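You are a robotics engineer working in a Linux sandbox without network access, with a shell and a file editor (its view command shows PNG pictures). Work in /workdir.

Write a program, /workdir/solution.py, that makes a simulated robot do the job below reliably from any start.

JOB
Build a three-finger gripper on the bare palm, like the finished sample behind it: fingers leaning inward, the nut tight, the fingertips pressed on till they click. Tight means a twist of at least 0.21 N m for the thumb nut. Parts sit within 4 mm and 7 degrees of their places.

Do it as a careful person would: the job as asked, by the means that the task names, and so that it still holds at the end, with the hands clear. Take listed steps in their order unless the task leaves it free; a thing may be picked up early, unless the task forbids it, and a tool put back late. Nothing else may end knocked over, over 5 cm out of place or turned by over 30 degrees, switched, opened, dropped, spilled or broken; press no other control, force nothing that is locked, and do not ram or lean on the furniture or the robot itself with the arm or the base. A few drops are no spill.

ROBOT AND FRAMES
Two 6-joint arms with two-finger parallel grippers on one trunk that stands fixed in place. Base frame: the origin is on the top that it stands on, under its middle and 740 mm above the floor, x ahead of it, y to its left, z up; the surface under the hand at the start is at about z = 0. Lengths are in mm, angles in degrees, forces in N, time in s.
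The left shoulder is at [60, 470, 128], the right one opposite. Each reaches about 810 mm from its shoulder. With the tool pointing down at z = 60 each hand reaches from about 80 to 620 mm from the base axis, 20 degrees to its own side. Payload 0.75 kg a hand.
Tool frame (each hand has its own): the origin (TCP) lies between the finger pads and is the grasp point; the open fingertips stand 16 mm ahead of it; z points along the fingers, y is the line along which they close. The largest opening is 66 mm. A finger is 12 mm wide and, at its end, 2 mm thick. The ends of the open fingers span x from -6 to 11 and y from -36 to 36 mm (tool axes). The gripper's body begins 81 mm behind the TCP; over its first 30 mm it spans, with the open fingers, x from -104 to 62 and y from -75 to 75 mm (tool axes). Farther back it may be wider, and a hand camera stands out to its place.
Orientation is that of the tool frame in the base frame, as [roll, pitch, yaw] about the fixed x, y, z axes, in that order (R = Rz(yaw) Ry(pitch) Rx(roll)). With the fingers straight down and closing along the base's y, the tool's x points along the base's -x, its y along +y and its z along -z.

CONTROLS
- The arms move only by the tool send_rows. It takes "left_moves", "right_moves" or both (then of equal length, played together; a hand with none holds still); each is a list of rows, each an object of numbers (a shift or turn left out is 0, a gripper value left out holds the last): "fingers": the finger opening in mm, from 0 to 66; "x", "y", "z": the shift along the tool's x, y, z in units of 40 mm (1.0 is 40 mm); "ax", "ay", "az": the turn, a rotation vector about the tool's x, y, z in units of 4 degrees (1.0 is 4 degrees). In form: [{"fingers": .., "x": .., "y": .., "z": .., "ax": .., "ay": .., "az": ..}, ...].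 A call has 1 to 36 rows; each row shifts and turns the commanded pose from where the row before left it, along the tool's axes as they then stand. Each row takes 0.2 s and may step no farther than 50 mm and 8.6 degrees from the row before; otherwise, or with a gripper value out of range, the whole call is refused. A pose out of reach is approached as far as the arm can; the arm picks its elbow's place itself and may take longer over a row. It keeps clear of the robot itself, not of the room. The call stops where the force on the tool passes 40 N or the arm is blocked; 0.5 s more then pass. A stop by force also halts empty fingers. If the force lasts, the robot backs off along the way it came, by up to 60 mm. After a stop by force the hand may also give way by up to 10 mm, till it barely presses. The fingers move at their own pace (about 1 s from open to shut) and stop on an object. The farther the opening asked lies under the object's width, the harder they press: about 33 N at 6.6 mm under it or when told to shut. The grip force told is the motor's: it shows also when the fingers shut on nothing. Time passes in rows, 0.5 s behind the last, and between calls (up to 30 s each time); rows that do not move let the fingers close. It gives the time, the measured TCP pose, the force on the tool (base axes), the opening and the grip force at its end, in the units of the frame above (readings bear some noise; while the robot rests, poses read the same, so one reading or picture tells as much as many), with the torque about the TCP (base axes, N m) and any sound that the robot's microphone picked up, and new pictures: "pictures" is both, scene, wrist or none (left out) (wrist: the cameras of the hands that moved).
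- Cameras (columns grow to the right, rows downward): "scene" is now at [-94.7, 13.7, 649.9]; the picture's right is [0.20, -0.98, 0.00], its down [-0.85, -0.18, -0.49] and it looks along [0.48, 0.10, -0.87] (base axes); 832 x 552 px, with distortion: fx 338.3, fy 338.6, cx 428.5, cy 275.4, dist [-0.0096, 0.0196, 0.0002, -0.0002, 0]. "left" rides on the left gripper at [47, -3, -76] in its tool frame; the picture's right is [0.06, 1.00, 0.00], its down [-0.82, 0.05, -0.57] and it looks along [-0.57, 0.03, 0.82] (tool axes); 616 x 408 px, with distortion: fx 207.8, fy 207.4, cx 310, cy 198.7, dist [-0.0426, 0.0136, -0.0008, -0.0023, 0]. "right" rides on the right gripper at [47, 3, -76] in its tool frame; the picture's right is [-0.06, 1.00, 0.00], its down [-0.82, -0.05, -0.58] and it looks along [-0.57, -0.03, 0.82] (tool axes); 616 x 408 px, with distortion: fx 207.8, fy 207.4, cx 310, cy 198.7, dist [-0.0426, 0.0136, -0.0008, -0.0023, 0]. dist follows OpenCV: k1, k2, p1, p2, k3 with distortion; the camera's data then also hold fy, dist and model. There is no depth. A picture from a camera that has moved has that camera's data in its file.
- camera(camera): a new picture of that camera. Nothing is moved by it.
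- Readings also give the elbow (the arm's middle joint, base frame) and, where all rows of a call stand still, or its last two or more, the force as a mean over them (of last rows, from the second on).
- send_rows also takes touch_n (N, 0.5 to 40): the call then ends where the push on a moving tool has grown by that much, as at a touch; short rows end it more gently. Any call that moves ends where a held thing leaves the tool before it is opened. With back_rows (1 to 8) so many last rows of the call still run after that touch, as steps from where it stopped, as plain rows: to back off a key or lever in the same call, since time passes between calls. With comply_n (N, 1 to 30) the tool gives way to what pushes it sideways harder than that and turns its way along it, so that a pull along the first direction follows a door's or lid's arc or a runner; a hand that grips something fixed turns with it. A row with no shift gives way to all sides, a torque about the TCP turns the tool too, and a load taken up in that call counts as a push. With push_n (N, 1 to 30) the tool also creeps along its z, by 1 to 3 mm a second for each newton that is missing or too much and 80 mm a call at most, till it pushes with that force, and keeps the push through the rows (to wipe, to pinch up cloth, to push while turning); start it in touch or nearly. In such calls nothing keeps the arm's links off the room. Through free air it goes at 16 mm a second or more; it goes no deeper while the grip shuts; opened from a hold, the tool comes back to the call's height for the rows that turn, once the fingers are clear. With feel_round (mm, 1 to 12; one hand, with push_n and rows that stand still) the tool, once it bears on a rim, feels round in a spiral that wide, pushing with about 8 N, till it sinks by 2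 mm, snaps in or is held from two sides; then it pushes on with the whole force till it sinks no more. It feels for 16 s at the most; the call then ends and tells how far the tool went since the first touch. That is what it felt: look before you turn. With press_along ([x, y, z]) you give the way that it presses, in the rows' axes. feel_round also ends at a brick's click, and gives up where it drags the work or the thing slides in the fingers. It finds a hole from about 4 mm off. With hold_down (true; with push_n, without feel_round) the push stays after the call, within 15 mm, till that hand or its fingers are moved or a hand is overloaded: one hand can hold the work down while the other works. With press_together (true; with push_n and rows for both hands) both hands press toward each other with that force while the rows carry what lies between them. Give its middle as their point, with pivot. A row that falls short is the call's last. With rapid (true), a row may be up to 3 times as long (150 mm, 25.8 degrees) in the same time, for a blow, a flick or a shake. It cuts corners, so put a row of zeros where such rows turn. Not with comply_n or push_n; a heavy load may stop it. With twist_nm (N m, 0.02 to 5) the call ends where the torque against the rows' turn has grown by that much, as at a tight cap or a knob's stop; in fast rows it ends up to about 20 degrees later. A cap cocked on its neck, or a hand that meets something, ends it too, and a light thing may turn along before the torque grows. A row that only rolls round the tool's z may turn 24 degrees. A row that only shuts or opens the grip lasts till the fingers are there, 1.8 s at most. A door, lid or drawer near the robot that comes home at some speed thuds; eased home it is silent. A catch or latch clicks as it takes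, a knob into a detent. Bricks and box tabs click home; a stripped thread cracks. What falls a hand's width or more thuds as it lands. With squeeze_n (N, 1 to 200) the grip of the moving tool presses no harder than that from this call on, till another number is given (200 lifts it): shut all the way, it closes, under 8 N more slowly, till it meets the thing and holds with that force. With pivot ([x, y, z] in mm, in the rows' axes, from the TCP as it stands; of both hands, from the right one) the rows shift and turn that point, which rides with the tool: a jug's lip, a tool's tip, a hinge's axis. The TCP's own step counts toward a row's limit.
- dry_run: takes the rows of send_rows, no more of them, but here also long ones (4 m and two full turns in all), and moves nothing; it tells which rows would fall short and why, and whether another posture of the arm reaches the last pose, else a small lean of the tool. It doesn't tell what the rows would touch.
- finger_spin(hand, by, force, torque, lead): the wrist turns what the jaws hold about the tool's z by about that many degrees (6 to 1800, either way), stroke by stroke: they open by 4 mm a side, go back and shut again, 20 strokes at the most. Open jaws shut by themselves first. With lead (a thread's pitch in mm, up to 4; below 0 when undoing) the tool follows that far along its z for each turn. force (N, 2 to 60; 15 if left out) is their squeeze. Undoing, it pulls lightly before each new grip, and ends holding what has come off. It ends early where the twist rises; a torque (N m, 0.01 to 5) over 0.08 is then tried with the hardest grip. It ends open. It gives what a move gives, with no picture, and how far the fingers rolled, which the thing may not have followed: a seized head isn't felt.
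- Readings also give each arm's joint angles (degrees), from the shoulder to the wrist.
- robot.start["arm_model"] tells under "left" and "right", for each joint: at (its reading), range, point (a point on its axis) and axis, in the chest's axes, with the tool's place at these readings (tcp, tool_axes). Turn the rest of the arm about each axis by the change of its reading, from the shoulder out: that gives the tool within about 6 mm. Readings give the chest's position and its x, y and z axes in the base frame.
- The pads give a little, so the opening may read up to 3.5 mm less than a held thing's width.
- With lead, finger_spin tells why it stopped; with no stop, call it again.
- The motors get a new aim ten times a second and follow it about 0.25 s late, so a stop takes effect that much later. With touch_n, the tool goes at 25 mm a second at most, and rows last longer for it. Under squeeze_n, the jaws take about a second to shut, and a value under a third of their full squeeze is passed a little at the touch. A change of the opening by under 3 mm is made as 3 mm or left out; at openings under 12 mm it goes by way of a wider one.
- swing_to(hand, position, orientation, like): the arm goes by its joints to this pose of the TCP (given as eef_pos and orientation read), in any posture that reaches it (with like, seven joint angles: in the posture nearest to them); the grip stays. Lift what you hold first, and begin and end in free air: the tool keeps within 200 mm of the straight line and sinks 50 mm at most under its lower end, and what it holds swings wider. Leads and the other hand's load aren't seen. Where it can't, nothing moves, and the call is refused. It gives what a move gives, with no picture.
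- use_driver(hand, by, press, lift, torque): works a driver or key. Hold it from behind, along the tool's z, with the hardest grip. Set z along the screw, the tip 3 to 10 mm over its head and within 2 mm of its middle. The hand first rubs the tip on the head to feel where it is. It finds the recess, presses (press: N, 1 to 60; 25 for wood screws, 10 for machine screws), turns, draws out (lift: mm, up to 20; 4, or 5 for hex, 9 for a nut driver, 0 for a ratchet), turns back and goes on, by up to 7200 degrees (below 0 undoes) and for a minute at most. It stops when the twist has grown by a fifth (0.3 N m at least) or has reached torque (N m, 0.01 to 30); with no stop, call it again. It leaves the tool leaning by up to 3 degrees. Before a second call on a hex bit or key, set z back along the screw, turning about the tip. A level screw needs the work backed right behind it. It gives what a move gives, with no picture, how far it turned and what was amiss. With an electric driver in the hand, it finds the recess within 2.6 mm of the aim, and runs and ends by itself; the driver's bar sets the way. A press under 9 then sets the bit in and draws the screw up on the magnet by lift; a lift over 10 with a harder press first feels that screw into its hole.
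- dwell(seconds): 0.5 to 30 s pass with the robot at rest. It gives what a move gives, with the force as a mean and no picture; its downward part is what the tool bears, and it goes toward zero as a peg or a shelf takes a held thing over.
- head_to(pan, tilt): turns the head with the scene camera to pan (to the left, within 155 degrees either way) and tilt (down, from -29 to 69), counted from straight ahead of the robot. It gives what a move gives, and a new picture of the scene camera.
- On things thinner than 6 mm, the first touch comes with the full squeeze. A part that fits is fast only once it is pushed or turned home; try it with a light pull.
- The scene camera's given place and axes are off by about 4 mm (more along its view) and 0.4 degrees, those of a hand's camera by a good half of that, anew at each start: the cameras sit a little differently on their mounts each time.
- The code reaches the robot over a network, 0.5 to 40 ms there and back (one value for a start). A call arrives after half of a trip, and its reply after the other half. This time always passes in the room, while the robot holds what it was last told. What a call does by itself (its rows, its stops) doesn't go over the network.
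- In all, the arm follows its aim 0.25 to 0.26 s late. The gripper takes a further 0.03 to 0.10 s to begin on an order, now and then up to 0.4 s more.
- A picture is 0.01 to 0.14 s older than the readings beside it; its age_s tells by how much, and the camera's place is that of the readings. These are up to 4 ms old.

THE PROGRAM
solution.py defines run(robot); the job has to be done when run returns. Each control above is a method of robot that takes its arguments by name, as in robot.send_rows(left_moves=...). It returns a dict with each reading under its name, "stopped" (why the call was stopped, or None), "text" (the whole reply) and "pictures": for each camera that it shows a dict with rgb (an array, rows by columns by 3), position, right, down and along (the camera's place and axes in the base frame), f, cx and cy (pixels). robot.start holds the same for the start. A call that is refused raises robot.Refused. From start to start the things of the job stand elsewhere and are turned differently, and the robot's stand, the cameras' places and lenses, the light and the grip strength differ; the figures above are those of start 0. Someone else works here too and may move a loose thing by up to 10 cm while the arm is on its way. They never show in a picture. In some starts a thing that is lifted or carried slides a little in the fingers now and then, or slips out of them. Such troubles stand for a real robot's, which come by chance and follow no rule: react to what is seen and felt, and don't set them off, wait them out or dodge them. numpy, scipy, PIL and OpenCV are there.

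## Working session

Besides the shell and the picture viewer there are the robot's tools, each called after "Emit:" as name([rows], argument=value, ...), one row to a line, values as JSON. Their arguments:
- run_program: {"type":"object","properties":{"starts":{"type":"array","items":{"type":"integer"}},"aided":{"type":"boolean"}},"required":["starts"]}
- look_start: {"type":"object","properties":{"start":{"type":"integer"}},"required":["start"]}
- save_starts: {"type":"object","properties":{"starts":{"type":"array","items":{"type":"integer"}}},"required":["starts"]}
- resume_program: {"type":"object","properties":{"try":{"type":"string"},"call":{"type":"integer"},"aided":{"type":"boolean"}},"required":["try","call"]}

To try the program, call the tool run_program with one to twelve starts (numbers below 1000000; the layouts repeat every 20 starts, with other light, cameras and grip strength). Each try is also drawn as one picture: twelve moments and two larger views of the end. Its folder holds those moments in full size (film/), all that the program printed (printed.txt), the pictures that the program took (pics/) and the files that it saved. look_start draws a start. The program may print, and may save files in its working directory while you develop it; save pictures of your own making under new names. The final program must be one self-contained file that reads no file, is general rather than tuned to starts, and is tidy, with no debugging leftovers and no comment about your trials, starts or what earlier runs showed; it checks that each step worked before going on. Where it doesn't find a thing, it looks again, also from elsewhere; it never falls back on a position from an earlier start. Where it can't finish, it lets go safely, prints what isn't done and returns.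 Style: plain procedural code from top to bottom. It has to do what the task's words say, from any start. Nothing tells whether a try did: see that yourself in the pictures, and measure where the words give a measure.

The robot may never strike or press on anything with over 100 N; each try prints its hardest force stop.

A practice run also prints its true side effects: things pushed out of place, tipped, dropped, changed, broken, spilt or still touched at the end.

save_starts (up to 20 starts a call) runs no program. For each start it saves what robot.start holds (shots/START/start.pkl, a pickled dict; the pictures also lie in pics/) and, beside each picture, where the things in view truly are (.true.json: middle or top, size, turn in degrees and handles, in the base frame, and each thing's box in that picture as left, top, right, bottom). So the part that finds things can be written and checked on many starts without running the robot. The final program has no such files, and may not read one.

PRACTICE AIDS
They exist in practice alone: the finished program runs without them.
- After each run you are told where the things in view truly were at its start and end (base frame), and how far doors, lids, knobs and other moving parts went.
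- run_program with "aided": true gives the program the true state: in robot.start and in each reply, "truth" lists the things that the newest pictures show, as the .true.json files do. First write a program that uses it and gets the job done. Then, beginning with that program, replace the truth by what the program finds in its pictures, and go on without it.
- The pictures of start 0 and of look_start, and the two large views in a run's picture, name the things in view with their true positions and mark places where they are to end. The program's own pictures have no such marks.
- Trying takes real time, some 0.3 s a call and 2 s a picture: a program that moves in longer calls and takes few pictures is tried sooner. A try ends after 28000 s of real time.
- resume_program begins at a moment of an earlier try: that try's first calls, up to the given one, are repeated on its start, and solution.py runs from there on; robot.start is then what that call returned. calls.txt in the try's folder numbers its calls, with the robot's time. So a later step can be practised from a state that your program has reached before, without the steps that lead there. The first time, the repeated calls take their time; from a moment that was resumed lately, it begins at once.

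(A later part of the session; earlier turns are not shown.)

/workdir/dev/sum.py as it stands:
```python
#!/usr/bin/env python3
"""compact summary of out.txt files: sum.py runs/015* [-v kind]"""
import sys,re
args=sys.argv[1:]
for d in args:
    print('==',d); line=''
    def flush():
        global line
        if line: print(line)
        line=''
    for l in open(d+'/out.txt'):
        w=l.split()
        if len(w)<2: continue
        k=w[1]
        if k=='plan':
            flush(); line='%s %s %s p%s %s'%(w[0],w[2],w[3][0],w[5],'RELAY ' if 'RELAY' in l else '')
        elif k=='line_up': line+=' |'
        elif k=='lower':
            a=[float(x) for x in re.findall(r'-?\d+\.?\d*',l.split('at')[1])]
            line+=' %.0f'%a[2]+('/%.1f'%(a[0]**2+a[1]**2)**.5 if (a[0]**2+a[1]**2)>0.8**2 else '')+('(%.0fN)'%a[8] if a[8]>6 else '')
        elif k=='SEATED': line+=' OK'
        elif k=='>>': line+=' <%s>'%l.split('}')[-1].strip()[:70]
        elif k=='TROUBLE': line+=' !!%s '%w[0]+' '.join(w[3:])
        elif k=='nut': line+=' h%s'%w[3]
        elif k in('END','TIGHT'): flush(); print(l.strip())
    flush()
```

```bash
cd /workdir; dev/sum.py runs/015*; grep -h "keys" runs/015*/out.txt | head -2; for s in runs/015*; do grep " turn \| free " $s/out.txt | awk '{printf "%s:%s/%s/%s ", $3,$5,$7,$9} END{print ""}'; done
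```

```text
== runs/015_start1
27 knuckle l p15  | 21/0.8 15 9 2 -1/1.0(15N) OK
51 knuckle l p-15  | 25/1.0 20 13 10 9/0.8 3 -0 OK
79 knuckle l p0 RELAY 
96 knuckle l p30  | 17/1.6 17 15 9 6 1 1(6N) 1(7N) 1 1 0/1.2(9N) OK
128 plate l p30  !!131 pick : the plate is not where it was seen
133 plate r p15  | 50 44 41/1.3 39 33 29 22 14 6 0(13N) OK
164 nut l p0 RELAY 
182 nut l p0 RELAY 
200 nut l p0 RELAY 
219 nut l p0 RELAY 
238 nut l p0 RELAY 
255 nut l p0 RELAY 
272 nut l p0 RELAY 
289 nut l p0 RELAY 
306 nut l p0 RELAY 
324 nut l p0 RELAY 
341 nut l p0 RELAY 
358 nut l p0 RELAY 
380 nut l p0 RELAY 
397 nut l p0 RELAY 
415 nut l p0 RELAY 
434 nut l p0 RELAY 
453 nut l p0 RELAY 
470 nut l p0 RELAY 
487 nut l p0 RELAY 
505 nut l p0 RELAY 
523 nut l p0 RELAY 
542 nut l p0 RELAY 
562 nut l p0 RELAY 
579 nut l p0 RELAY 
601 nut l p0 RELAY 
619 nut l p0 RELAY 
637 nut l p0 RELAY 
655 nut l p0 RELAY 
673 nut l p0 RELAY 
691 nut l p0 RELAY 
709 nut l p0 RELAY 
729 nut l p0 RELAY 
747 nut l p0 RELAY 
765 nut l p0 RELAY 
782 nut l p0 RELAY 
799 nut l p0 RELAY 
816 nut l p0 RELAY 
835 nut l p0 RELAY 
855 nut l p0 RELAY 
873 nut l p0 RELAY 
891 nut l p0 RELAY 
909 nut l p0 RELAY 
927 nut l p0 RELAY 
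946 nut l p0 RELAY 
963 nut l p0 RELAY 
982 nut l p0 RELAY 
999 nut l p0 RELAY 
1018 nut l p0 RELAY 
1035 nut l p0 RELAY 
1052 nut l p0 RELAY 
1071 nut l p0 RELAY 
1089 nut l p0 RELAY 
1108 nut l p0 RELAY 
1125 nut l p0 RELAY 
1142 nut l p0 RELAY 
1160 nut l p0 RELAY 
1177 nut l p0 RELAY 
1196 nut l p0 RELAY 
1213 nut l p0 RELAY 
1234 nut l p0 RELAY 
1251 nut l p0 RELAY 
1269 nut l p0 RELAY 
1286 nut l p0 RELAY 
1303 nut l p0 RELAY 
1320 nut l p0 RELAY 
1340 nut l p0 RELAY 
1357 nut l p0 RELAY 
1378 nut l p0 RELAY 
1399 nut l p0 RELAY 
1420 nut l p0 RELAY 
1439 nut l p0 RELAY 
1460 nut l p0 RELAY 
1477 nut l p0 RELAY 
1494 nut l p0 RELAY 
1511 nut l p0 RELAY 
1528 nut l p0 RELAY 
1548 nut l p0 RELAY 
1565 nut l p0 RELAY 
1582 nut l p0 RELAY 
1603 nut l p0 RELAY 
1620 nut l p0 RELAY 
1638 nut l p0 RELAY 
1657 nut l p0 RELAY 
1677 nut l p0 RELAY 
1697 nut l p0 RELAY 
1717 nut l p0 RELAY 
1739 nut l p0 RELAY 
1760 nut l p0 RELAY 
1779 nut l p0 RELAY 
1800 nut l p0 RELAY 
1817 nut l p0 RELAY 
1838 nut l p0 RELAY 
1857 nut l p0 RELAY 
1878 nut l p0 RELAY 
1895 nut l p0 RELAY 
1917 nut l p0 RELAY 
1935 nut l p0 RELAY 
1958 nut l p0 RELAY 
1976 nut l p0 RELAY 
1997 nut l p0 RELAY 
2016 nut l p0 RELAY 
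2038 nut l p0 RELAY 
2056 nut l p0 RELAY 
2075 nut l p0 RELAY 
2092 nut l p0 RELAY 
2113 nut l p0 RELAY 
2130 nut l p0 RELAY 
2151 nut l p0 RELAY 
2169 nut l p0 RELAY 
2190 nut l p0 RELAY 
2210 nut l p0 RELAY 
2228 nut l p0 RELAY 
2245 nut l p0 RELAY 
2266 nut l p0 RELAY 
2283 nut l p0 RELAY 
2305 nut l p0 RELAY 
2322 nut l p0 RELAY 
2343 nut l p0 RELAY 
2363 nut l p0 RELAY 
2381 nut l p0 RELAY 
2400 nut l p0 RELAY 
2421 nut l p0 RELAY 
2439 nut l p0 RELAY 
2456 nut l p0 RELAY 
2474 nut l p0 RELAY 
2494 nut l p0 RELAY 
2513 nut l p0 RELAY 
2534 nut l p0 RELAY 
2552 nut l p0 RELAY 
2571 nut l p0 RELAY 
2589 nut l p0 RELAY 
2610 nut l p0 RELAY 
2628 nut l p0 RELAY 
2645 nut l p0 RELAY 
2663 nut l p0 RELAY 
2683 nut l p0 RELAY 
2701 nut l p0 RELAY 
2722 nut l p0 RELAY 
2739 nut l p0 RELAY 
2760 nut l p0 RELAY 
2777 nut l p0 RELAY 
2798 nut l p0 RELAY 
2815 nut l p0 RELAY 
2836 nut l p0 RELAY 
2857 nut l p0 RELAY 
2880 nut l p0 RELAY 
2897 nut l p0 RELAY 
2918 nut l p0 RELAY 
2936 nut l p0 RELAY 
2957 nut l p0 RELAY 
2975 nut l p0 RELAY 
2995 nut l p0 RELAY 
3013 nut l p0 RELAY 
3034 nut l p0 RELAY 
3051 nut l p0 RELAY 
3071 nut l p0 RELAY 
3089 nut l p0 RELAY 
3109 nut l p0 RELAY 
3128 nut l p0 RELAY 
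3148 nut l p0 RELAY 
3167 nut l p0 RELAY 
3188 nut l p0 RELAY 
3206 nut l p0 RELAY 
3227 nut l p0 RELAY 
3245 nut l p0 RELAY 
3264 nut l p0 RELAY 
3282 nut l p0 RELAY 
3302 nut l p0 RELAY 
3320 nut l p0 RELAY 
3341 nut l p0 RELAY 
3361 nut l p0 RELAY 
3381 nut l p0 RELAY 
3401 nut l p0 RELAY 
3419 nut l p0 RELAY 
3437 nut l p0 RELAY 
3458 nut l p0 RELAY 
3475 nut l p0 RELAY 
3494 nut l p0 RELAY 
3513 nut l p0 RELAY 
3535 nut l p0 RELAY 
3554 nut l p0 RELAY 
3574 nut l p0 RELAY 
3592 nut l p0 RELAY 
3613 nut l p0 RELAY 
3632 nut l p0 RELAY 
3655 nut l p0 RELAY 
3673 nut l p0 RELAY 
3693 nut l p0 RELAY 
3713 nut l p0 RELAY 
3733 nut l p0 RELAY 
3752 nut l p0 RELAY 
3774 nut l p0 RELAY 
3792 nut l p0 RELAY 
3812 nut l p0 RELAY 
3831 nut l p0 RELAY 
3851 nut l p0 RELAY 
3870 nut l p0 RELAY 
3891 nut l p0 RELAY 
3908 nut l p0 RELAY 
3929 nut l p0 RELAY 
3948 nut l p0 RELAY 
3968 nut l p0 RELAY 
3985 nut l p0 RELAY 
4005 nut l p0 RELAY 
4022 nut l p0 RELAY 
4043 nut l p0 RELAY 
4062 nut l p0 RELAY 
4083 nut l p0 RELAY 
4101 nut l p0 RELAY 
4121 nut l p0 RELAY 
4139 nut l p0 RELAY 
4160 nut l p0 RELAY 
4179 nut l p0 RELAY 
4200 nut l p0 RELAY 
4220 nut l p0 RELAY 
4241 nut l p0 RELAY 
4261 nut l p0 RELAY 
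4283 nut l p0 RELAY 
4300 nut l p0 RELAY 
4321 nut l p0 RELAY 
4341 nut l p0 RELAY 
4362 nut l p0 RELAY 
4381 nut l p0 RELAY 
4401 nut l p0 RELAY 
4420 nut l p0 RELAY 
4441 nut l p0 RELAY 
4458 nut l p0 RELAY 
4479 nut l p0 RELAY 
4497 nut l p0 RELAY 
4518 nut l p0 RELAY 
4536 nut l p0 RELAY 
4557 nut l p0 RELAY 
4576 nut l p0 RELAY 
4596 nut l p0 RELAY 
4616 nut l p0 RELAY 
4637 nut l p0 RELAY 
4658 nut l p0 RELAY 
4680 nut l p0 RELAY 
4697 nut l p0 RELAY 
4718 nut l p0 RELAY 
4735 nut l p0 RELAY 
4758 nut l p0 RELAY 
4777 nut l p0 RELAY 
4797 nut l p0 RELAY 
4815 nut l p0 RELAY 
4835 nut l p0 RELAY 
4853 nut l p0 RELAY 
4875 nut l p0 RELAY 
4894 nut l p0 RELAY 
4915 nut l p0 RELAY 
4932 nut l p0 RELAY 
4953 nut l p0 RELAY 
4971 nut l p0 RELAY 
4992 nut l p0 RELAY 
5010 nut l p0 RELAY 
5031 nut l p0 RELAY 
5049 nut l p0 RELAY 
5070 nut l p0 RELAY 
5089 nut l p0 RELAY 
5110 nut l p0 RELAY 
5127 nut l p0 RELAY 
5148 nut l p0 RELAY 
5166 nut l p0 RELAY 
5187 nut l p0 RELAY 
5206 nut l p0 RELAY 
5227 nut l p0 RELAY 
5248 nut l p0 RELAY 
5269 nut l p0 RELAY 
5288 nut l p0 RELAY 
5309 nut l p0 RELAY 
5328 nut l p0 RELAY 
5349 nut l p0 RELAY 
5370 nut l p0 RELAY 
5391 nut l p0 RELAY 
5410 nut l p0 RELAY 
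5431 nut l p0 RELAY 
5450 nut l p0 RELAY 
5470 nut l p0 RELAY 
5489 nut l p0 RELAY 
5511 nut l p0 RELAY 
5528 nut l p0 RELAY 
5549 nut l p0 RELAY 
5568 nut l p0 RELAY 
5589 nut l p0 RELAY 
5606 nut l p0 RELAY 
5626 nut l p0 RELAY 
5644 nut l p0 RELAY 
5667 nut l p0 RELAY 
5685 nut l p0 RELAY 
5706 nut l p0 RELAY 
5725 nut l p0 RELAY 
5746 nut l p0 RELAY 
5765 nut l p0 RELAY 
5787 nut l p0 RELAY 
5806 nut l p0 RELAY 
5829 nut l p0 RELAY 
5847 nut l p0 RELAY 
5868 nut l p0 RELAY 
5885 nut l p0 RELAY 
5908 nut l p0 RELAY 
5925 nut l p0 RELAY 
5946 nut l p0 RELAY 
5965 nut l p0 RELAY 
5986 nut l p0 RELAY 
6005 nut l p0 RELAY 
6027 nut l p0 RELAY 
6046 nut l p0 RELAY 
6067 nut l p0 RELAY 
6085 nut l p0 RELAY 
6106 nut l p0 RELAY 
6125 nut l p0 RELAY 
6146 nut l p0 RELAY 
6165 nut l p0 RELAY 
6187 nut l p0 RELAY 
6205 nut l p0 RELAY 
6226 nut l p0 RELAY 
6244 nut l p0 RELAY 
6266 nut l p0 RELAY 
6283 nut l p0 RELAY 
6304 nut l p0 RELAY 
6322 nut l p0 RELAY 
6343 nut l p0 RELAY 
6362 nut l p0 RELAY 
6385 nut l p0 RELAY 
6403 nut l p0 RELAY 
6425 nut l p0 RELAY 
6444 nut l p0 RELAY 
6467 nut l p0 RELAY 
6486 nut l p0 RELAY 
6507 nut l p0 RELAY 
6528 nut l p0 RELAY 
6549 nut l p0 RELAY 
6569 nut l p0 RELAY 
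6591 nut l p0 RELAY 
6612 nut l p0 RELAY 
6635 nut l p0 RELAY 
6654 nut l p0 RELAY 
6675 nut l p0 RELAY 
6694 nut l p0 RELAY 
6715 nut l p0 RELAY 
6734 nut l p0 RELAY 
6755 nut l p0 RELAY 
6774 nut l p0 RELAY 
6795 nut l p0 RELAY 
6815 nut l p0 RELAY 
6836 nut l p0 RELAY 
6855 nut l p0 RELAY 
6876 nut l p0 RELAY 
6894 nut l p0 RELAY 
6917 nut l p0 RELAY 
6936 nut l p0 RELAY 
6957 nut l p0 RELAY 
6976 nut l p0 RELAY 
6998 nut l p0 RELAY 
7016 nut l p0 RELAY 
7037 nut l p0 RELAY 
7056 nut l p0 RELAY 
7079 nut l p0 RELAY 
7097 nut l p0 RELAY 
7117 nut l p0 RELAY 
7136 nut l p0 RELAY 
7157 nut l p0 RELAY 
7174 nut l p0 RELAY 
7197 nut l p0 RELAY 
7215 nut l p0 RELAY 
7235 nut l p0 RELAY 
7253 nut l p0 RELAY 
7274 nut l p0 RELAY 
7292 nut l p0 RELAY 
7314 nut l p0 RELAY 
7337 nut l p0 RELAY 
7360 nut l p0 RELAY 
7378 nut l p0 RELAY 
7401 nut l p0 RELAY 
7420 nut l p0 RELAY 
7443 nut l p0 RELAY 
7461 nut l p0 RELAY 
7484 nut l p0 RELAY 
7503 nut l p0 RELAY 
7524 nut l p0 RELAY 
7543 nut l p0 RELAY 
7566 nut l p0 RELAY 
7584 nut l p0 RELAY 
7607 nut l p0 RELAY 
7624 nut l p0 RELAY 
7647 nut l p0 RELAY 
7665 nut l p0 RELAY 
7688 nut l p0 RELAY 
7707 nut l p0 RELAY 
7729 nut l p0 RELAY 
7749 nut l p0 RELAY 
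7772 nut l p0 RELAY 
7792 nut l p0 RELAY 
7815 nut l p0 RELAY 
7833 nut l p0 RELAY 
7856 nut l p0 RELAY 
7875 nut l p0 RELAY 
7898 nut l p0 RELAY 
7916 nut l p0 RELAY 
7939 nut l p0 RELAY 
7958 nut l p0 RELAY 
7980 nut l p0 RELAY 
8001 nut l p0 RELAY 
8024 nut l p0 RELAY 
8042 nut l p0 RELAY 
8065 nut l p0 RELAY 
8084 nut l p0 RELAY 
8107 nut l p0 RELAY 
8127 nut l p0 RELAY 
8149 nut l p0 RELAY 
8166 nut l p0 RELAY 
8189 nut l p0 RELAY 
8208 nut l p0 RELAY 
8230 nut l p0 RELAY 
8250 nut l p0 RELAY 
8270 nut l p0 RELAY 
8291 nut l p0 RELAY 
8313 nut l p0 RELAY 
8332 nut l p0 RELAY 
8354 nut l p0 RELAY 
8371 nut l p0 RELAY 
8394 nut l p0 RELAY 
8415 nut l p0 RELAY 
8438 nut l p0 RELAY 
8458 nut l p0 RELAY 
8481 nut l p0 RELAY 
8500 nut l p0 RELAY 
8523 nut l p0 RELAY 
8543 nut l p0 RELAY 
8564 nut l p0 RELAY 
8584 nut l p0 RELAY 
8607 nut l p0 RELAY 
8626 nut l p0 RELAY 
8649 nut l p0 RELAY 
8668 nut l p0 RELAY 
8691 nut l p0 RELAY 
8710 nut l p0 RELAY 
8732 nut l p0 RELAY 
8751 nut l p0 RELAY 
8774 nut l p0 RELAY 
8792 nut l p0 RELAY 
8815 nut l p0 RELAY 
8834 nut l p0 RELAY 
8857 nut l p0 RELAY 
8876 nut l p0 RELAY 
8899 nut l p0 RELAY 
8918 nut l p0 RELAY 
8941 nut l p0 RELAY 
8958 nut l p0 RELAY 
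8981 nut l p0 RELAY 
9001 nut l p0 RELAY 
9024 nut l p0 RELAY 
9043 nut l p0 RELAY 
9066 nut l p0 RELAY 
9084 nut l p0 RELAY 
9107 nut l p0 RELAY 
9128 nut l p0 RELAY 
9150 nut l p0 RELAY 
9169 nut l p0 RELAY 
9192 nut l p0 RELAY 
9212 nut l p0 RELAY 
9235 nut l p0 RELAY 
9254 nut l p0 RELAY 
9276 nut l p0 RELAY 
9293 nut l p0 RELAY 
9316 nut l p0 RELAY 
9339 nut l p0 RELAY 
9362 nut l p0 RELAY 
9381 nut l p0 RELAY 
9404 nut l p0 RELAY 
9424 nut l p0 RELAY 
9447 nut l p0 RELAY 
9465 nut l p0 RELAY 
9488 nut l p0 RELAY 
9508 nut l p0 RELAY 
9531 nut l p0 RELAY 
9550 nut l p0 RELAY 
9571 nut l p0 RELAY 
9590 nut l p0 RELAY 
9613 nut l p0 RELAY 
9633 nut l p0 RELAY 
9654 nut l p0 RELAY 
9673 nut l p0 RELAY 
9696 nut l p0 RELAY 
9715 nut l p0 RELAY 
9738 nut l p0 RELAY 
9756 nut l p0 RELAY 
9779 nut l p0 RELAY 
9798 nut l p0 RELAY 
9821 nut l p0 RELAY 
9839 nut l p0 RELAY 
9862 nut l p0 RELAY 
9881 nut l p0 RELAY 
9904 nut l p0 RELAY 
9922 nut l p0 RELAY 
9945 nut l p0 RELAY 
9963 nut l p0 RELAY 
9986 nut l p0 RELAY 
10006 nut l p0 RELAY 
10027 nut l p0 RELAY 
10046 nut l p0 RELAY 
10067 nut l p0 RELAY 
10085 nut l p0 RELAY 
10108 nut l p0 RELAY 
10128 nut l p0 RELAY 
10151 nut l p0 RELAY 
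10170 nut l p0 RELAY 
10193 nut l p0 RELAY 
10212 nut l p0 RELAY 
10235 nut l p0 RELAY 
10253 nut l p0 RELAY 
10275 nut l p0 RELAY 
10296 nut l p0 RELAY 
10319 nut l p0 RELAY 
10337 nut l p0 RELAY 
10360 nut l p0 RELAY 
10379 nut l p0 RELAY 
10402 nut l p0 RELAY 
10422 nut l p0 RELAY 
10445 nut l p0 RELAY 
10464 nut l p0 RELAY 
10487 nut l p0 RELAY 
10506 nut l p0 RELAY 
10529 nut l p0 RELAY 
10547 nut l p0 RELAY 
10570 nut l p0 RELAY 
10589 nut l p0 RELAY 
10612 nut l p0 RELAY 
10631 nut l p0 RELAY 
10654 nut l p0 RELAY 
10674 nut l p0 RELAY 
10697 nut l p0 RELAY 
10716 nut l p0 RELAY 
10739 nut l p0 RELAY 
10762 nut l p0 RELAY 
10785 nut l p0 RELAY 
10806 nut l p0 RELAY 
10829 nut l p0 RELAY 
10848 nut l p0 RELAY 
10871 nut l p0 RELAY 
10890 nut l p0 RELAY 
10913 nut l p0 RELAY 
10933 nut l p0 RELAY 
10956 nut l p0 RELAY 
10977 nut l p0 RELAY 
11000 nut l p0 RELAY 
11021 nut l p0 RELAY 
11044 nut l p0 RELAY 
11064 nut l p0 RELAY 
11087 nut l p0 RELAY 
11106 nut l p0 RELAY 
11129 nut l p0 RELAY 
11148 nut l p0 RELAY 
11171 nut l p0 RELAY 
11190 nut l p0 RELAY 
11212 nut l p0 RELAY 
11232 nut l p0 RELAY 
11255 nut l p0 RELAY 
11273 nut l p0 RELAY 
11296 nut l p0 RELAY 
11317 nut l p0 RELAY 
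11340 nut l p0 RELAY 
11358 nut l p0 RELAY 
11381 nut l p0 RELAY 
11399 nut l p0 RELAY 
11422 nut l p0 RELAY 
11442 nut l p0 RELAY 
11465 nut l p0 RELAY 
11483 nut l p0 RELAY 
11506 nut l p0 RELAY 
11525 nut l p0 RELAY 
11548 nut l p0 RELAY 
11567 nut l p0 RELAY 
11590 nut l p0 RELAY 
11608 nut l p0 RELAY 
11630 nut l p0 RELAY 
11649 nut l p0 RELAY 
11672 nut l p0 RELAY 
11692 nut l p0 RELAY 
11715 nut l p0 RELAY 
11735 nut l p0 RELAY 
11758 nut l p0 RELAY 
11779 nut l p0 RELAY 
11802 nut l p0 RELAY 
11820 nut l p0 RELAY 
11843 nut l p0 RELAY 
11861 nut l p0 RELAY 
11884 nut l p0 RELAY 
11903 nut l p0 RELAY 
11926 nut l p0 RELAY 
11944 nut l p0 RELAY 
11967 nut l p0 RELAY 
11988 nut l p0 RELAY 
12011 nut l p0 RELAY 
12033 nut l p0 RELAY 
12055 nut l p0 RELAY 
12076 nut l p0 RELAY 
12099 nut l p0 RELAY 
12120 nut l p0 RELAY 
12141 nut l p0 RELAY 
12161 nut l p0 RELAY 
12184 nut l p0 RELAY 
12203 nut l p0 RELAY 
12226 nut l p0 RELAY 
12245 nut l p0 RELAY 
12268 nut l p0 RELAY 
12287 nut l p0 RELAY 
12310 nut l p0 RELAY 
12330 nut l p0 RELAY 
12352 nut l p0 RELAY 
12371 nut l p0 RELAY 
12394 nut l p0 RELAY 
12415 nut l p0 RELAY 
12438 nut l p0 RELAY 
12459 nut l p0 RELAY 
12482 nut l p0 RELAY 
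12502 nut l p0 RELAY 
12523 nut l p0 RELAY 
12543 nut l p0 RELAY 
12566 nut l p0 RELAY 
12587 nut l p0 RELAY 
12610 nut l p0 RELAY 
12628 nut l p0 RELAY 
12651 nut l p0 RELAY 
12669 nut l p0 RELAY 
12692 nut l p0 RELAY 
12713 nut l p0 RELAY 
12736 nut l p0 RELAY 
12754 nut l p0 RELAY 
12777 nut l p0 RELAY 
12797 nut l p0 RELAY 
12820 nut l p0 RELAY 
12841 nut l p0 RELAY 
12864 nut l p0 RELAY 
12883 nut l p0 RELAY 
12906 nut l p0 RELAY 
12925 nut l p0 RELAY 
12948 nut l p0 RELAY 
12969 nut l p0 RELAY 
12992 nut l p0 RELAY 
13010 nut l p0 RELAY 
13032 nut l p0 RELAY 
13053 nut l p0 RELAY 
13076 nut l p0 RELAY 
13097 nut l p0 RELAY 
13120 nut l p0 RELAY 
13139 nut l p0 RELAY 
13162 nut l p0 RELAY 
13183 nut l p0 RELAY 
13206 nut l p0 RELAY 
13226 nut l p0 RELAY 
13249 nut l p0 RELAY 
13269 nut l p0 RELAY 
13292 nut l p0 RELAY 
13311 nut l p0 RELAY 
13334 nut l p0 RELAY 
13352 nut l p0 RELAY 
13375 nut l p0 RELAY 
13394 nut l p0 RELAY 
13417 nut l p0 RELAY 
13436 nut l p0 RELAY 
13459 nut l p0 RELAY 
13478 nut l p0 RELAY 
13500 nut l p0 RELAY 
13521 nut l p0 RELAY 
13544 nut l p0 RELAY 
13565 nut l p0 RELAY 
13588 nut l p0 RELAY 
13608 nut l p0 RELAY 
13631 nut l p0 RELAY 
13651 nut l p0 RELAY 
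13674 nut l p0 RELAY 
13695 nut l p0 RELAY 
13718 nut l p0 RELAY 
13736 nut l p0 RELAY 
13759 nut l p0 RELAY 
13781 nut l p0 RELAY 
13804 nut l p0 RELAY 
13824 nut l p0 RELAY 
13847 nut l p0 RELAY 
13867 nut l p0 RELAY 
13889 nut l p0 RELAY 
13909 nut l p0 RELAY 
13932 nut l p0 RELAY 
13952 nut l p0 RELAY 
13975 nut l p0 RELAY 
13997 nut l p0 RELAY 
14020 nut l p0 RELAY 
14040 nut l p0 RELAY 
14063 nut l p0 RELAY 
14082 nut l p0 RELAY 
14105 nut l p0 RELAY 
14124 nut l p0 RELAY 
14146 nut l p0 RELAY 
14166 nut l p0 RELAY 
14189 nut l p0 RELAY 
14208 nut l p0 RELAY 
14231 nut l p0 RELAY 
14250 nut l p0 RELAY 
14273 nut l p0 RELAY 
14292 nut l p0 RELAY 
14315 nut l p0 RELAY 
14335 nut l p0 RELAY 
14358 nut l p0 RELAY 
14378 nut l p0 RELAY 
14401 nut l p0 RELAY 
14420 nut l p0 RELAY 
14442 nut l p0 RELAY 
14461 nut l p0 RELAY 
14484 nut l p0 RELAY 
14503 nut l p0 RELAY 
14526 nut l p0 RELAY 
14545 nut l p0 RELAY 
14568 nut l p0 RELAY 
14588 nut l p0 RELAY 
14610 nut l p0 RELAY 
14631 nut l p0 RELAY 
14654 nut l p0 RELAY 
14673 nut l p0 RELAY 
14695 nut l p0 RELAY 
14714 nut l p0 RELAY 
14737 nut l p0 RELAY 
14758 nut l p0 RELAY 
14781 nut l p0 RELAY 
14801 nut l p0 RELAY 
14824 nut l p0 RELAY 
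14845 nut l p0 RELAY 
14868 nut l p0 RELAY 
14887 nut l p0 RELAY 
14910 nut l p0 RELAY 
14929 nut l p0 RELAY 
14952 nut l p0 RELAY 
14972 nut l p0 RELAY 
14995 nut l p0 RELAY 
15015 nut l p0 RELAY 
15038 nut l p0 RELAY 
15057 nut l p0 RELAY 
15080 nut l p0 RELAY 
15099 nut l p0 RELAY 
15122 nut l p0 RELAY 
15140 nut l p0 RELAY 
15163 nut l p0 RELAY 
15184 nut l p0 RELAY 
15207 nut l p0 RELAY 
15226 nut l p0 RELAY 
15249 nut l p0 RELAY 
15270 nut l p0 RELAY 
15293 nut l p0 RELAY 
15311 nut l p0 RELAY 
15334 nut l p0 RELAY 
15352 nut l p0 RELAY 
15375 nut l p0 RELAY 
15394 nut l p0 RELAY 
15417 nut l p0 RELAY 
15436 nut l p0 RELAY 
15459 nut l p0 RELAY 
15479 nut l p0 RELAY 
15502 nut l p0 RELAY 
15522 nut l p0 RELAY 
15545 nut l p0 RELAY 
15565 nut l p0 RELAY 
15588 nut l p0 RELAY 
15607 nut l p0 RELAY 
15630 nut l p0 RELAY 
15650 nut l p0 RELAY 
15673 nut l p0 RELAY 
15692 nut l p0 RELAY 
15715 nut l p0 RELAY 
15734 nut l p0 RELAY 
15756 nut l p0 RELAY 
15777 nut l p0 RELAY 
15800 nut l p0 RELAY 
15821 nut l p0 RELAY 
15844 nut l p0 RELAY 
15863 nut l p0 RELAY 
15886 nut l p0 RELAY 
15907 nut l p0 RELAY 
15930 nut l p0 RELAY 
15949 nut l p0 RELAY 
15971 nut l p0 RELAY 
15993 nut l p0 RELAY 
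16015 nut l p0 RELAY 
16035 nut l p0 RELAY 
16058 nut l p0 RELAY 
16078 nut l p0 RELAY 
16101 nut l p0 RELAY 
16120 nut l p0 RELAY 
16142 nut l p0 RELAY 
16163 nut l p0 RELAY 
16186 nut l p0 RELAY 
16207 nut l p0 RELAY 
16229 nut l p0 RELAY 
16249 nut l p0 RELAY 
16272 nut l p0 RELAY 
16293 nut l p0 RELAY 
16316 nut l p0 RELAY 
16336 nut l p0 RELAY 
16359 nut l p0 RELAY 
16379 nut l p0 RELAY 
16402 nut l p0 RELAY 
16421 nut l p0 RELAY 
16444 nut l p0 RELAY 
16464 nut l p0 RELAY 
16487 nut l p0 RELAY 
16505 nut l p0 RELAY 
16528 nut l p0 RELAY 
16547 nut l p0 RELAY 
16570 nut l p0 RELAY 
16590 nut l p0 RELAY 
16613 nut l p0 RELAY 
16635 nut l p0 RELAY 
16657 nut l p0 RELAY 
16677 nut l p0 RELAY 
16700 nut l p0 RELAY 
16720 nut l p0 RELAY 
16742 nut l p0 RELAY 
16763 nut l p0 RELAY 
16786 nut l p0 RELAY 
16806 nut l p0 RELAY 
16829 nut l p0 RELAY 
16848 nut l p0 RELAY 
16871 nut l p0 RELAY 
16892 nut l p0 RELAY 
16915 nut l p0 RELAY 
16936 nut l p0 RELAY 
16959 nut l p0 RELAY 
16977 nut l p0 RELAY 
17000 nut l p0 RELAY 
17018 nut l p0 RELAY 
17041 nut l p0 RELAY 
17061 nut l p0 RELAY 
17084 nut l p0 RELAY 
17105 nut l p0 RELAY 
17128 nut l p0 RELAY 
17147 nut l p0 RELAY 
17170 nut l p0 RELAY 
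17191 nut l p0 RELAY 
17214 nut l p0 RELAY 
17234 nut l p0 RELAY 
17257 nut l p0 RELAY 
17276 nut l p0 RELAY 
17299 nut l p0 RELAY 
17319 nut l p0 RELAY 
17341 nut l p0 RELAY 
17361 nut l p0 RELAY 
17384 nut l p0 RELAY 
17406 nut l p0 RELAY 
17429 nut l p0 RELAY 
17452 nut l p0 RELAY 
17475 nut l p0 RELAY 
17496 nut l p0 RELAY 
17519 nut l p0 RELAY 
17540 nut l p0 RELAY 
17563 nut l p0 RELAY 
17581 nut l p0 RELAY 
17603 nut l p0 RELAY 
17623 nut l p0 RELAY 
17646 nut l p0 RELAY 
17666 nut l p0 RELAY 
17688 nut l p0 RELAY 
17707 nut l p0 RELAY 
17730 nut l p0 RELAY 
17750 nut l p0 RELAY 
17772 nut l p0 RELAY 
17792 nut l p0 RELAY 
17814 nut l p0 RELAY 
17832 nut l p0 RELAY 
17855 nut l p0 RELAY 
17873 nut l p0 RELAY 
17896 nut l p0 RELAY 
17915 nut l p0 RELAY 
17938 nut l p0 RELAY 
17959 nut l p0 RELAY 
17982 nut l p0 RELAY 
18001 nut l p0 RELAY 
18024 nut l p0 RELAY 
18044 nut l p0 RELAY 
18067 nut l p0 RELAY 
18089 nut l p0 RELAY 
18112 nut l p0 RELAY 
18133 nut l p0 RELAY 
18156 nut l p0 RELAY 
18177 nut l p0 RELAY 
18199 nut l p0 RELAY 
18220 nut l p0 RELAY 
18243 nut l p0 RELAY 
18262 nut l p0 RELAY 
18285 nut l p0 RELAY 
18305 nut l p0 RELAY 
18328 nut l p0 RELAY 
18349 nut l p0 RELAY 
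18372 nut l p0 RELAY 
18391 nut l p0 RELAY 
18414 nut l p0 RELAY 
18436 nut l p0 RELAY 
18459 nut l p0 RELAY 
18478 nut l p0 RELAY 
18501 nut l p0 RELAY 
18520 nut l p0 RELAY 
18543 nut l p0 RELAY 
18563 nut l p0 RELAY 
18586 nut l p0 RELAY 
18605 nut l p0 RELAY 
18628 nut l p0 RELAY 
18646 nut l p0 RELAY 
18669 nut l p0 RELAY 
18687 nut l p0 RELAY 
18710 nut l p0 RELAY 
18729 nut l p0 RELAY 
18752 nut l p0 RELAY 
18772 nut l p0 RELAY 
18795 nut l p0 RELAY 
18816 nut l p0 RELAY 
18839 nut l p0 RELAY 
18857 nut l p0 RELAY 
18880 nut l p0 RELAY 
18901 nut l p0 RELAY 
18924 nut l p0 RELAY 
18945 nut l p0 RELAY 
18968 nut l p0 RELAY 
18988 nut l p0 RELAY 
19011 nut l p0 RELAY 
19029 nut l p0 RELAY 
19052 nut l p0 RELAY 
19071 nut l p0 RELAY 
19094 nut l p0 RELAY 
19115 nut l p0 RELAY 
19138 nut l p0 RELAY 
19157 nut l p0 RELAY 
19180 nut l p0 RELAY 
19199 nut l p0 RELAY 
19222 nut l p0 RELAY 
19242 nut l p0 RELAY 
19265 nut l p0 RELAY 
== runs/015_start14
27 knuckle r p0  | 23/0.9 18 11/1.8 10/1.3 5/1.2 -2/0.9 OK
54 knuckle l p30  | 18/1.0 16 12 12 12 15/2.0 11/1.5 10/1.2 4 -0 OK
88 knuckle l p0  | 23 19 14/1.4 13/0.9 12/1.9 10 10/1.0 10/1.6(13N) 10/1.5(8N) 10(6N) | 25/1.6 19/1.1 16/0.9 13 7 2 -1/1.0(13N) OK
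131 plate l p0  | 48/0.9 43 39 32/0.9 24/1.3 20 11 6/0.9 2 1(9N) OK
161 nut l p0  | 25/1.0 19 14 7 h7.39 <fingers rolled: 152.0> h6.93 <fingers rolled: 330.0 | stopped: the grip shut on nothing> h5.86 <fingers rolled: 382.0> h5.39 <fingers rolled: 510.0> h3.6 <fingers rolled: 433.0> h1.81 <fingers rolled: 406.0> h0.64 <stopped: the force on the tool changed by as much as was asked; the co> h1.17 OK
274 finger l p-30  | 29 24 21/1.2 18/1.1 13/0.9 7/0.8 0 0/2.3(16N) !!302 check_seated : the finger is 3.4 mm and 2 degrees off its seat
304 finger r p0  | 30/1.2 25 20 17/2.5 12 6 -1 OK
330 finger r p-15  !!342 travel : the right arm has no clear way
342 END real 725s clock 891.4
== runs/015_start17
29 knuckle r p0  | 23 19/1.0 14/0.8 13/0.9 8/1.0(14N) 8/1.1(15N) | 24 18 14/1.2 12 8(9N) 8(15N) 8(15N) 8(12N) | 23/1.1 18/1.8 15 11 9(12N) 8(13N) 8(12N) 8(9N) | 25/2.2 19/2.2 14 13 9/0.8(10N) 9/1.3 5/1.8(6N) -1/1.8(6N) OK
93 knuckle r p0  | 21/1.0 14 9 7/1.1 -0 OK
117 knuckle r p15  | 24 19 13 6 -1 OK
144 plate r p30  !!149 pick : the plate is not where it was seen
151 plate l p30  !!154 pick : the plate is not where it was seen
156 plate l p30  !!159 pick : the plate is not where it was seen
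161 plate l p30  !!164 pick : the plate is not where it was seen
166 plate l p30  !!169 pick : the plate is not where it was seen
171 END real 219s clock 287.4
== runs/015_start2
27 knuckle l p0  | 22/0.8 16/1.7 14/1.0 14 10/1.0 10 10(9N) 10 10(11N) 8 4 -2 !!58 check_seated : the knuckle is 2.6 mm and 1 degrees off its seat
60 knuckle r p15  | 23 19 16 11/1.1(8N) 10 6/0.8 -0 OK
87 knuckle r p0  | 25/2.2 18 14 12/1.5 11/1.3 11/1.0 11/1.0(8N) 7 1 -2(13N) OK
118 knuckle l p15 RELAY 
137 knuckle l p15  | 20 12 8 3 -0/0.8 OK
162 plate l p15  | 49/1.5 44/0.8 41/1.4 38 33/0.9 31 27/0.8 19 11 3 1 1(9N) OK !!194 plan : no grasp brings the nut to its place
196 nut l p0 RELAY  !!216 plan : no grasp brings the nut to its place
218 nut r p0  | 29 22 16 10 h8.15 <fingers rolled: 870.0> h4.56 <fingers rolled: 900.0> h2.11 <fingers rolled: 497.0 | stopped: the twist at the wrist rose to the to> !!267 centre_on_nut : the palm is not where it was seen
269 nut r p0  <stops so far: 1 | stopped in row 5 (right hand): the arm was blocked; > !!281 send : the right arm stopped short: stopped in row 5 (right hand): the arm was blocked; the commanded pose is now the measured one
281 END real 607s clock 675.4

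0.02:// 0.26:6.36/163.0/-83.0 0.27:8.49/161.0/-83.0 0.32:10.16/159.0/-83.0 0.36:12.3/157.0/-83.0 0.35:14.19/156.0/-84.0 0.39:16.3/156.0/-84.0 0.36:18.28/155.0/-84.0 0.31:20.36/154.0/-84.0 0.33:22.41/154.0/-84.0 0.34:24.17/153.0/-84.0 
```

```bash
cd /workdir; ls; wc -l src/* dev/*; du -sh runs/* | tail -30
```

```text
__pycache__
dev
pics
runs
shots
solution.py
src
start0
    64 src/a_base.py
   144 src/b_shapes.py
   160 src/c_arm.py
   236 src/d_vision.py
    97 src/e_search.py
    86 src/f_paths.py
   156 src/g_look.py
   138 src/h_grasps.py
   262 src/i_handle.py
  1139 dev/cal1.pkl
    38 dev/cal1.py
    29 dev/cal2.py
  1289 dev/core.py
     2 dev/core.sh
    57 dev/fitgeo.py
    25 dev/g_fi.py
    32 dev/g_fi2.py
    50 dev/g_jaw.py
    15 dev/g_kn.py
    15 dev/g_palm.py
    18 dev/g_rd.py
    78 dev/geo.py
    15 dev/kin.py
    26 dev/lib.py
     5 dev/mk.sh
     2 dev/mkx.py
    18 dev/mont.py
    12 dev/mounts.pkl
    12 dev/plot.py
    26 dev/sum.py
    20 dev/t_close.py
    28 dev/t_plan.py
    31 dev/t_scene.py
    13 dev/t_sends.py
    37 dev/x_all.py
    22 dev/x_cal.py
     6 dev/x_common.py
    20 dev/x_ident.py
    21 dev/x_kn.py
    37 dev/x_nut.py
    32 dev/x_nut2.py
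    48 dev/x_servo.py
   114 dev/x_trace.py
    49 dev/xhead.py
  4724 total
1.3M	runs/002_start6
26M	runs/003_start0
18M	runs/004_start0
22M	runs/005_start6
68M	runs/006_start14
65M	runs/006_start3
65M	runs/006_start4
5.5M	runs/007_start12
4.9M	runs/008_start12
4.8M	runs/008_start3
4.7M	runs/009_start3
9.0M	runs/010_start15
15M	runs/010_start19
15M	runs/010_start3
23M	runs/011_start0
23M	runs/011_start4
19M	runs/011_start8
4.2M	runs/012_start8
14M	runs/013_start8
27M	runs/014_start8
1.2G	runs/015_start1
36M	runs/015_start14
24M	runs/015_start17
28M	runs/015_start2
```

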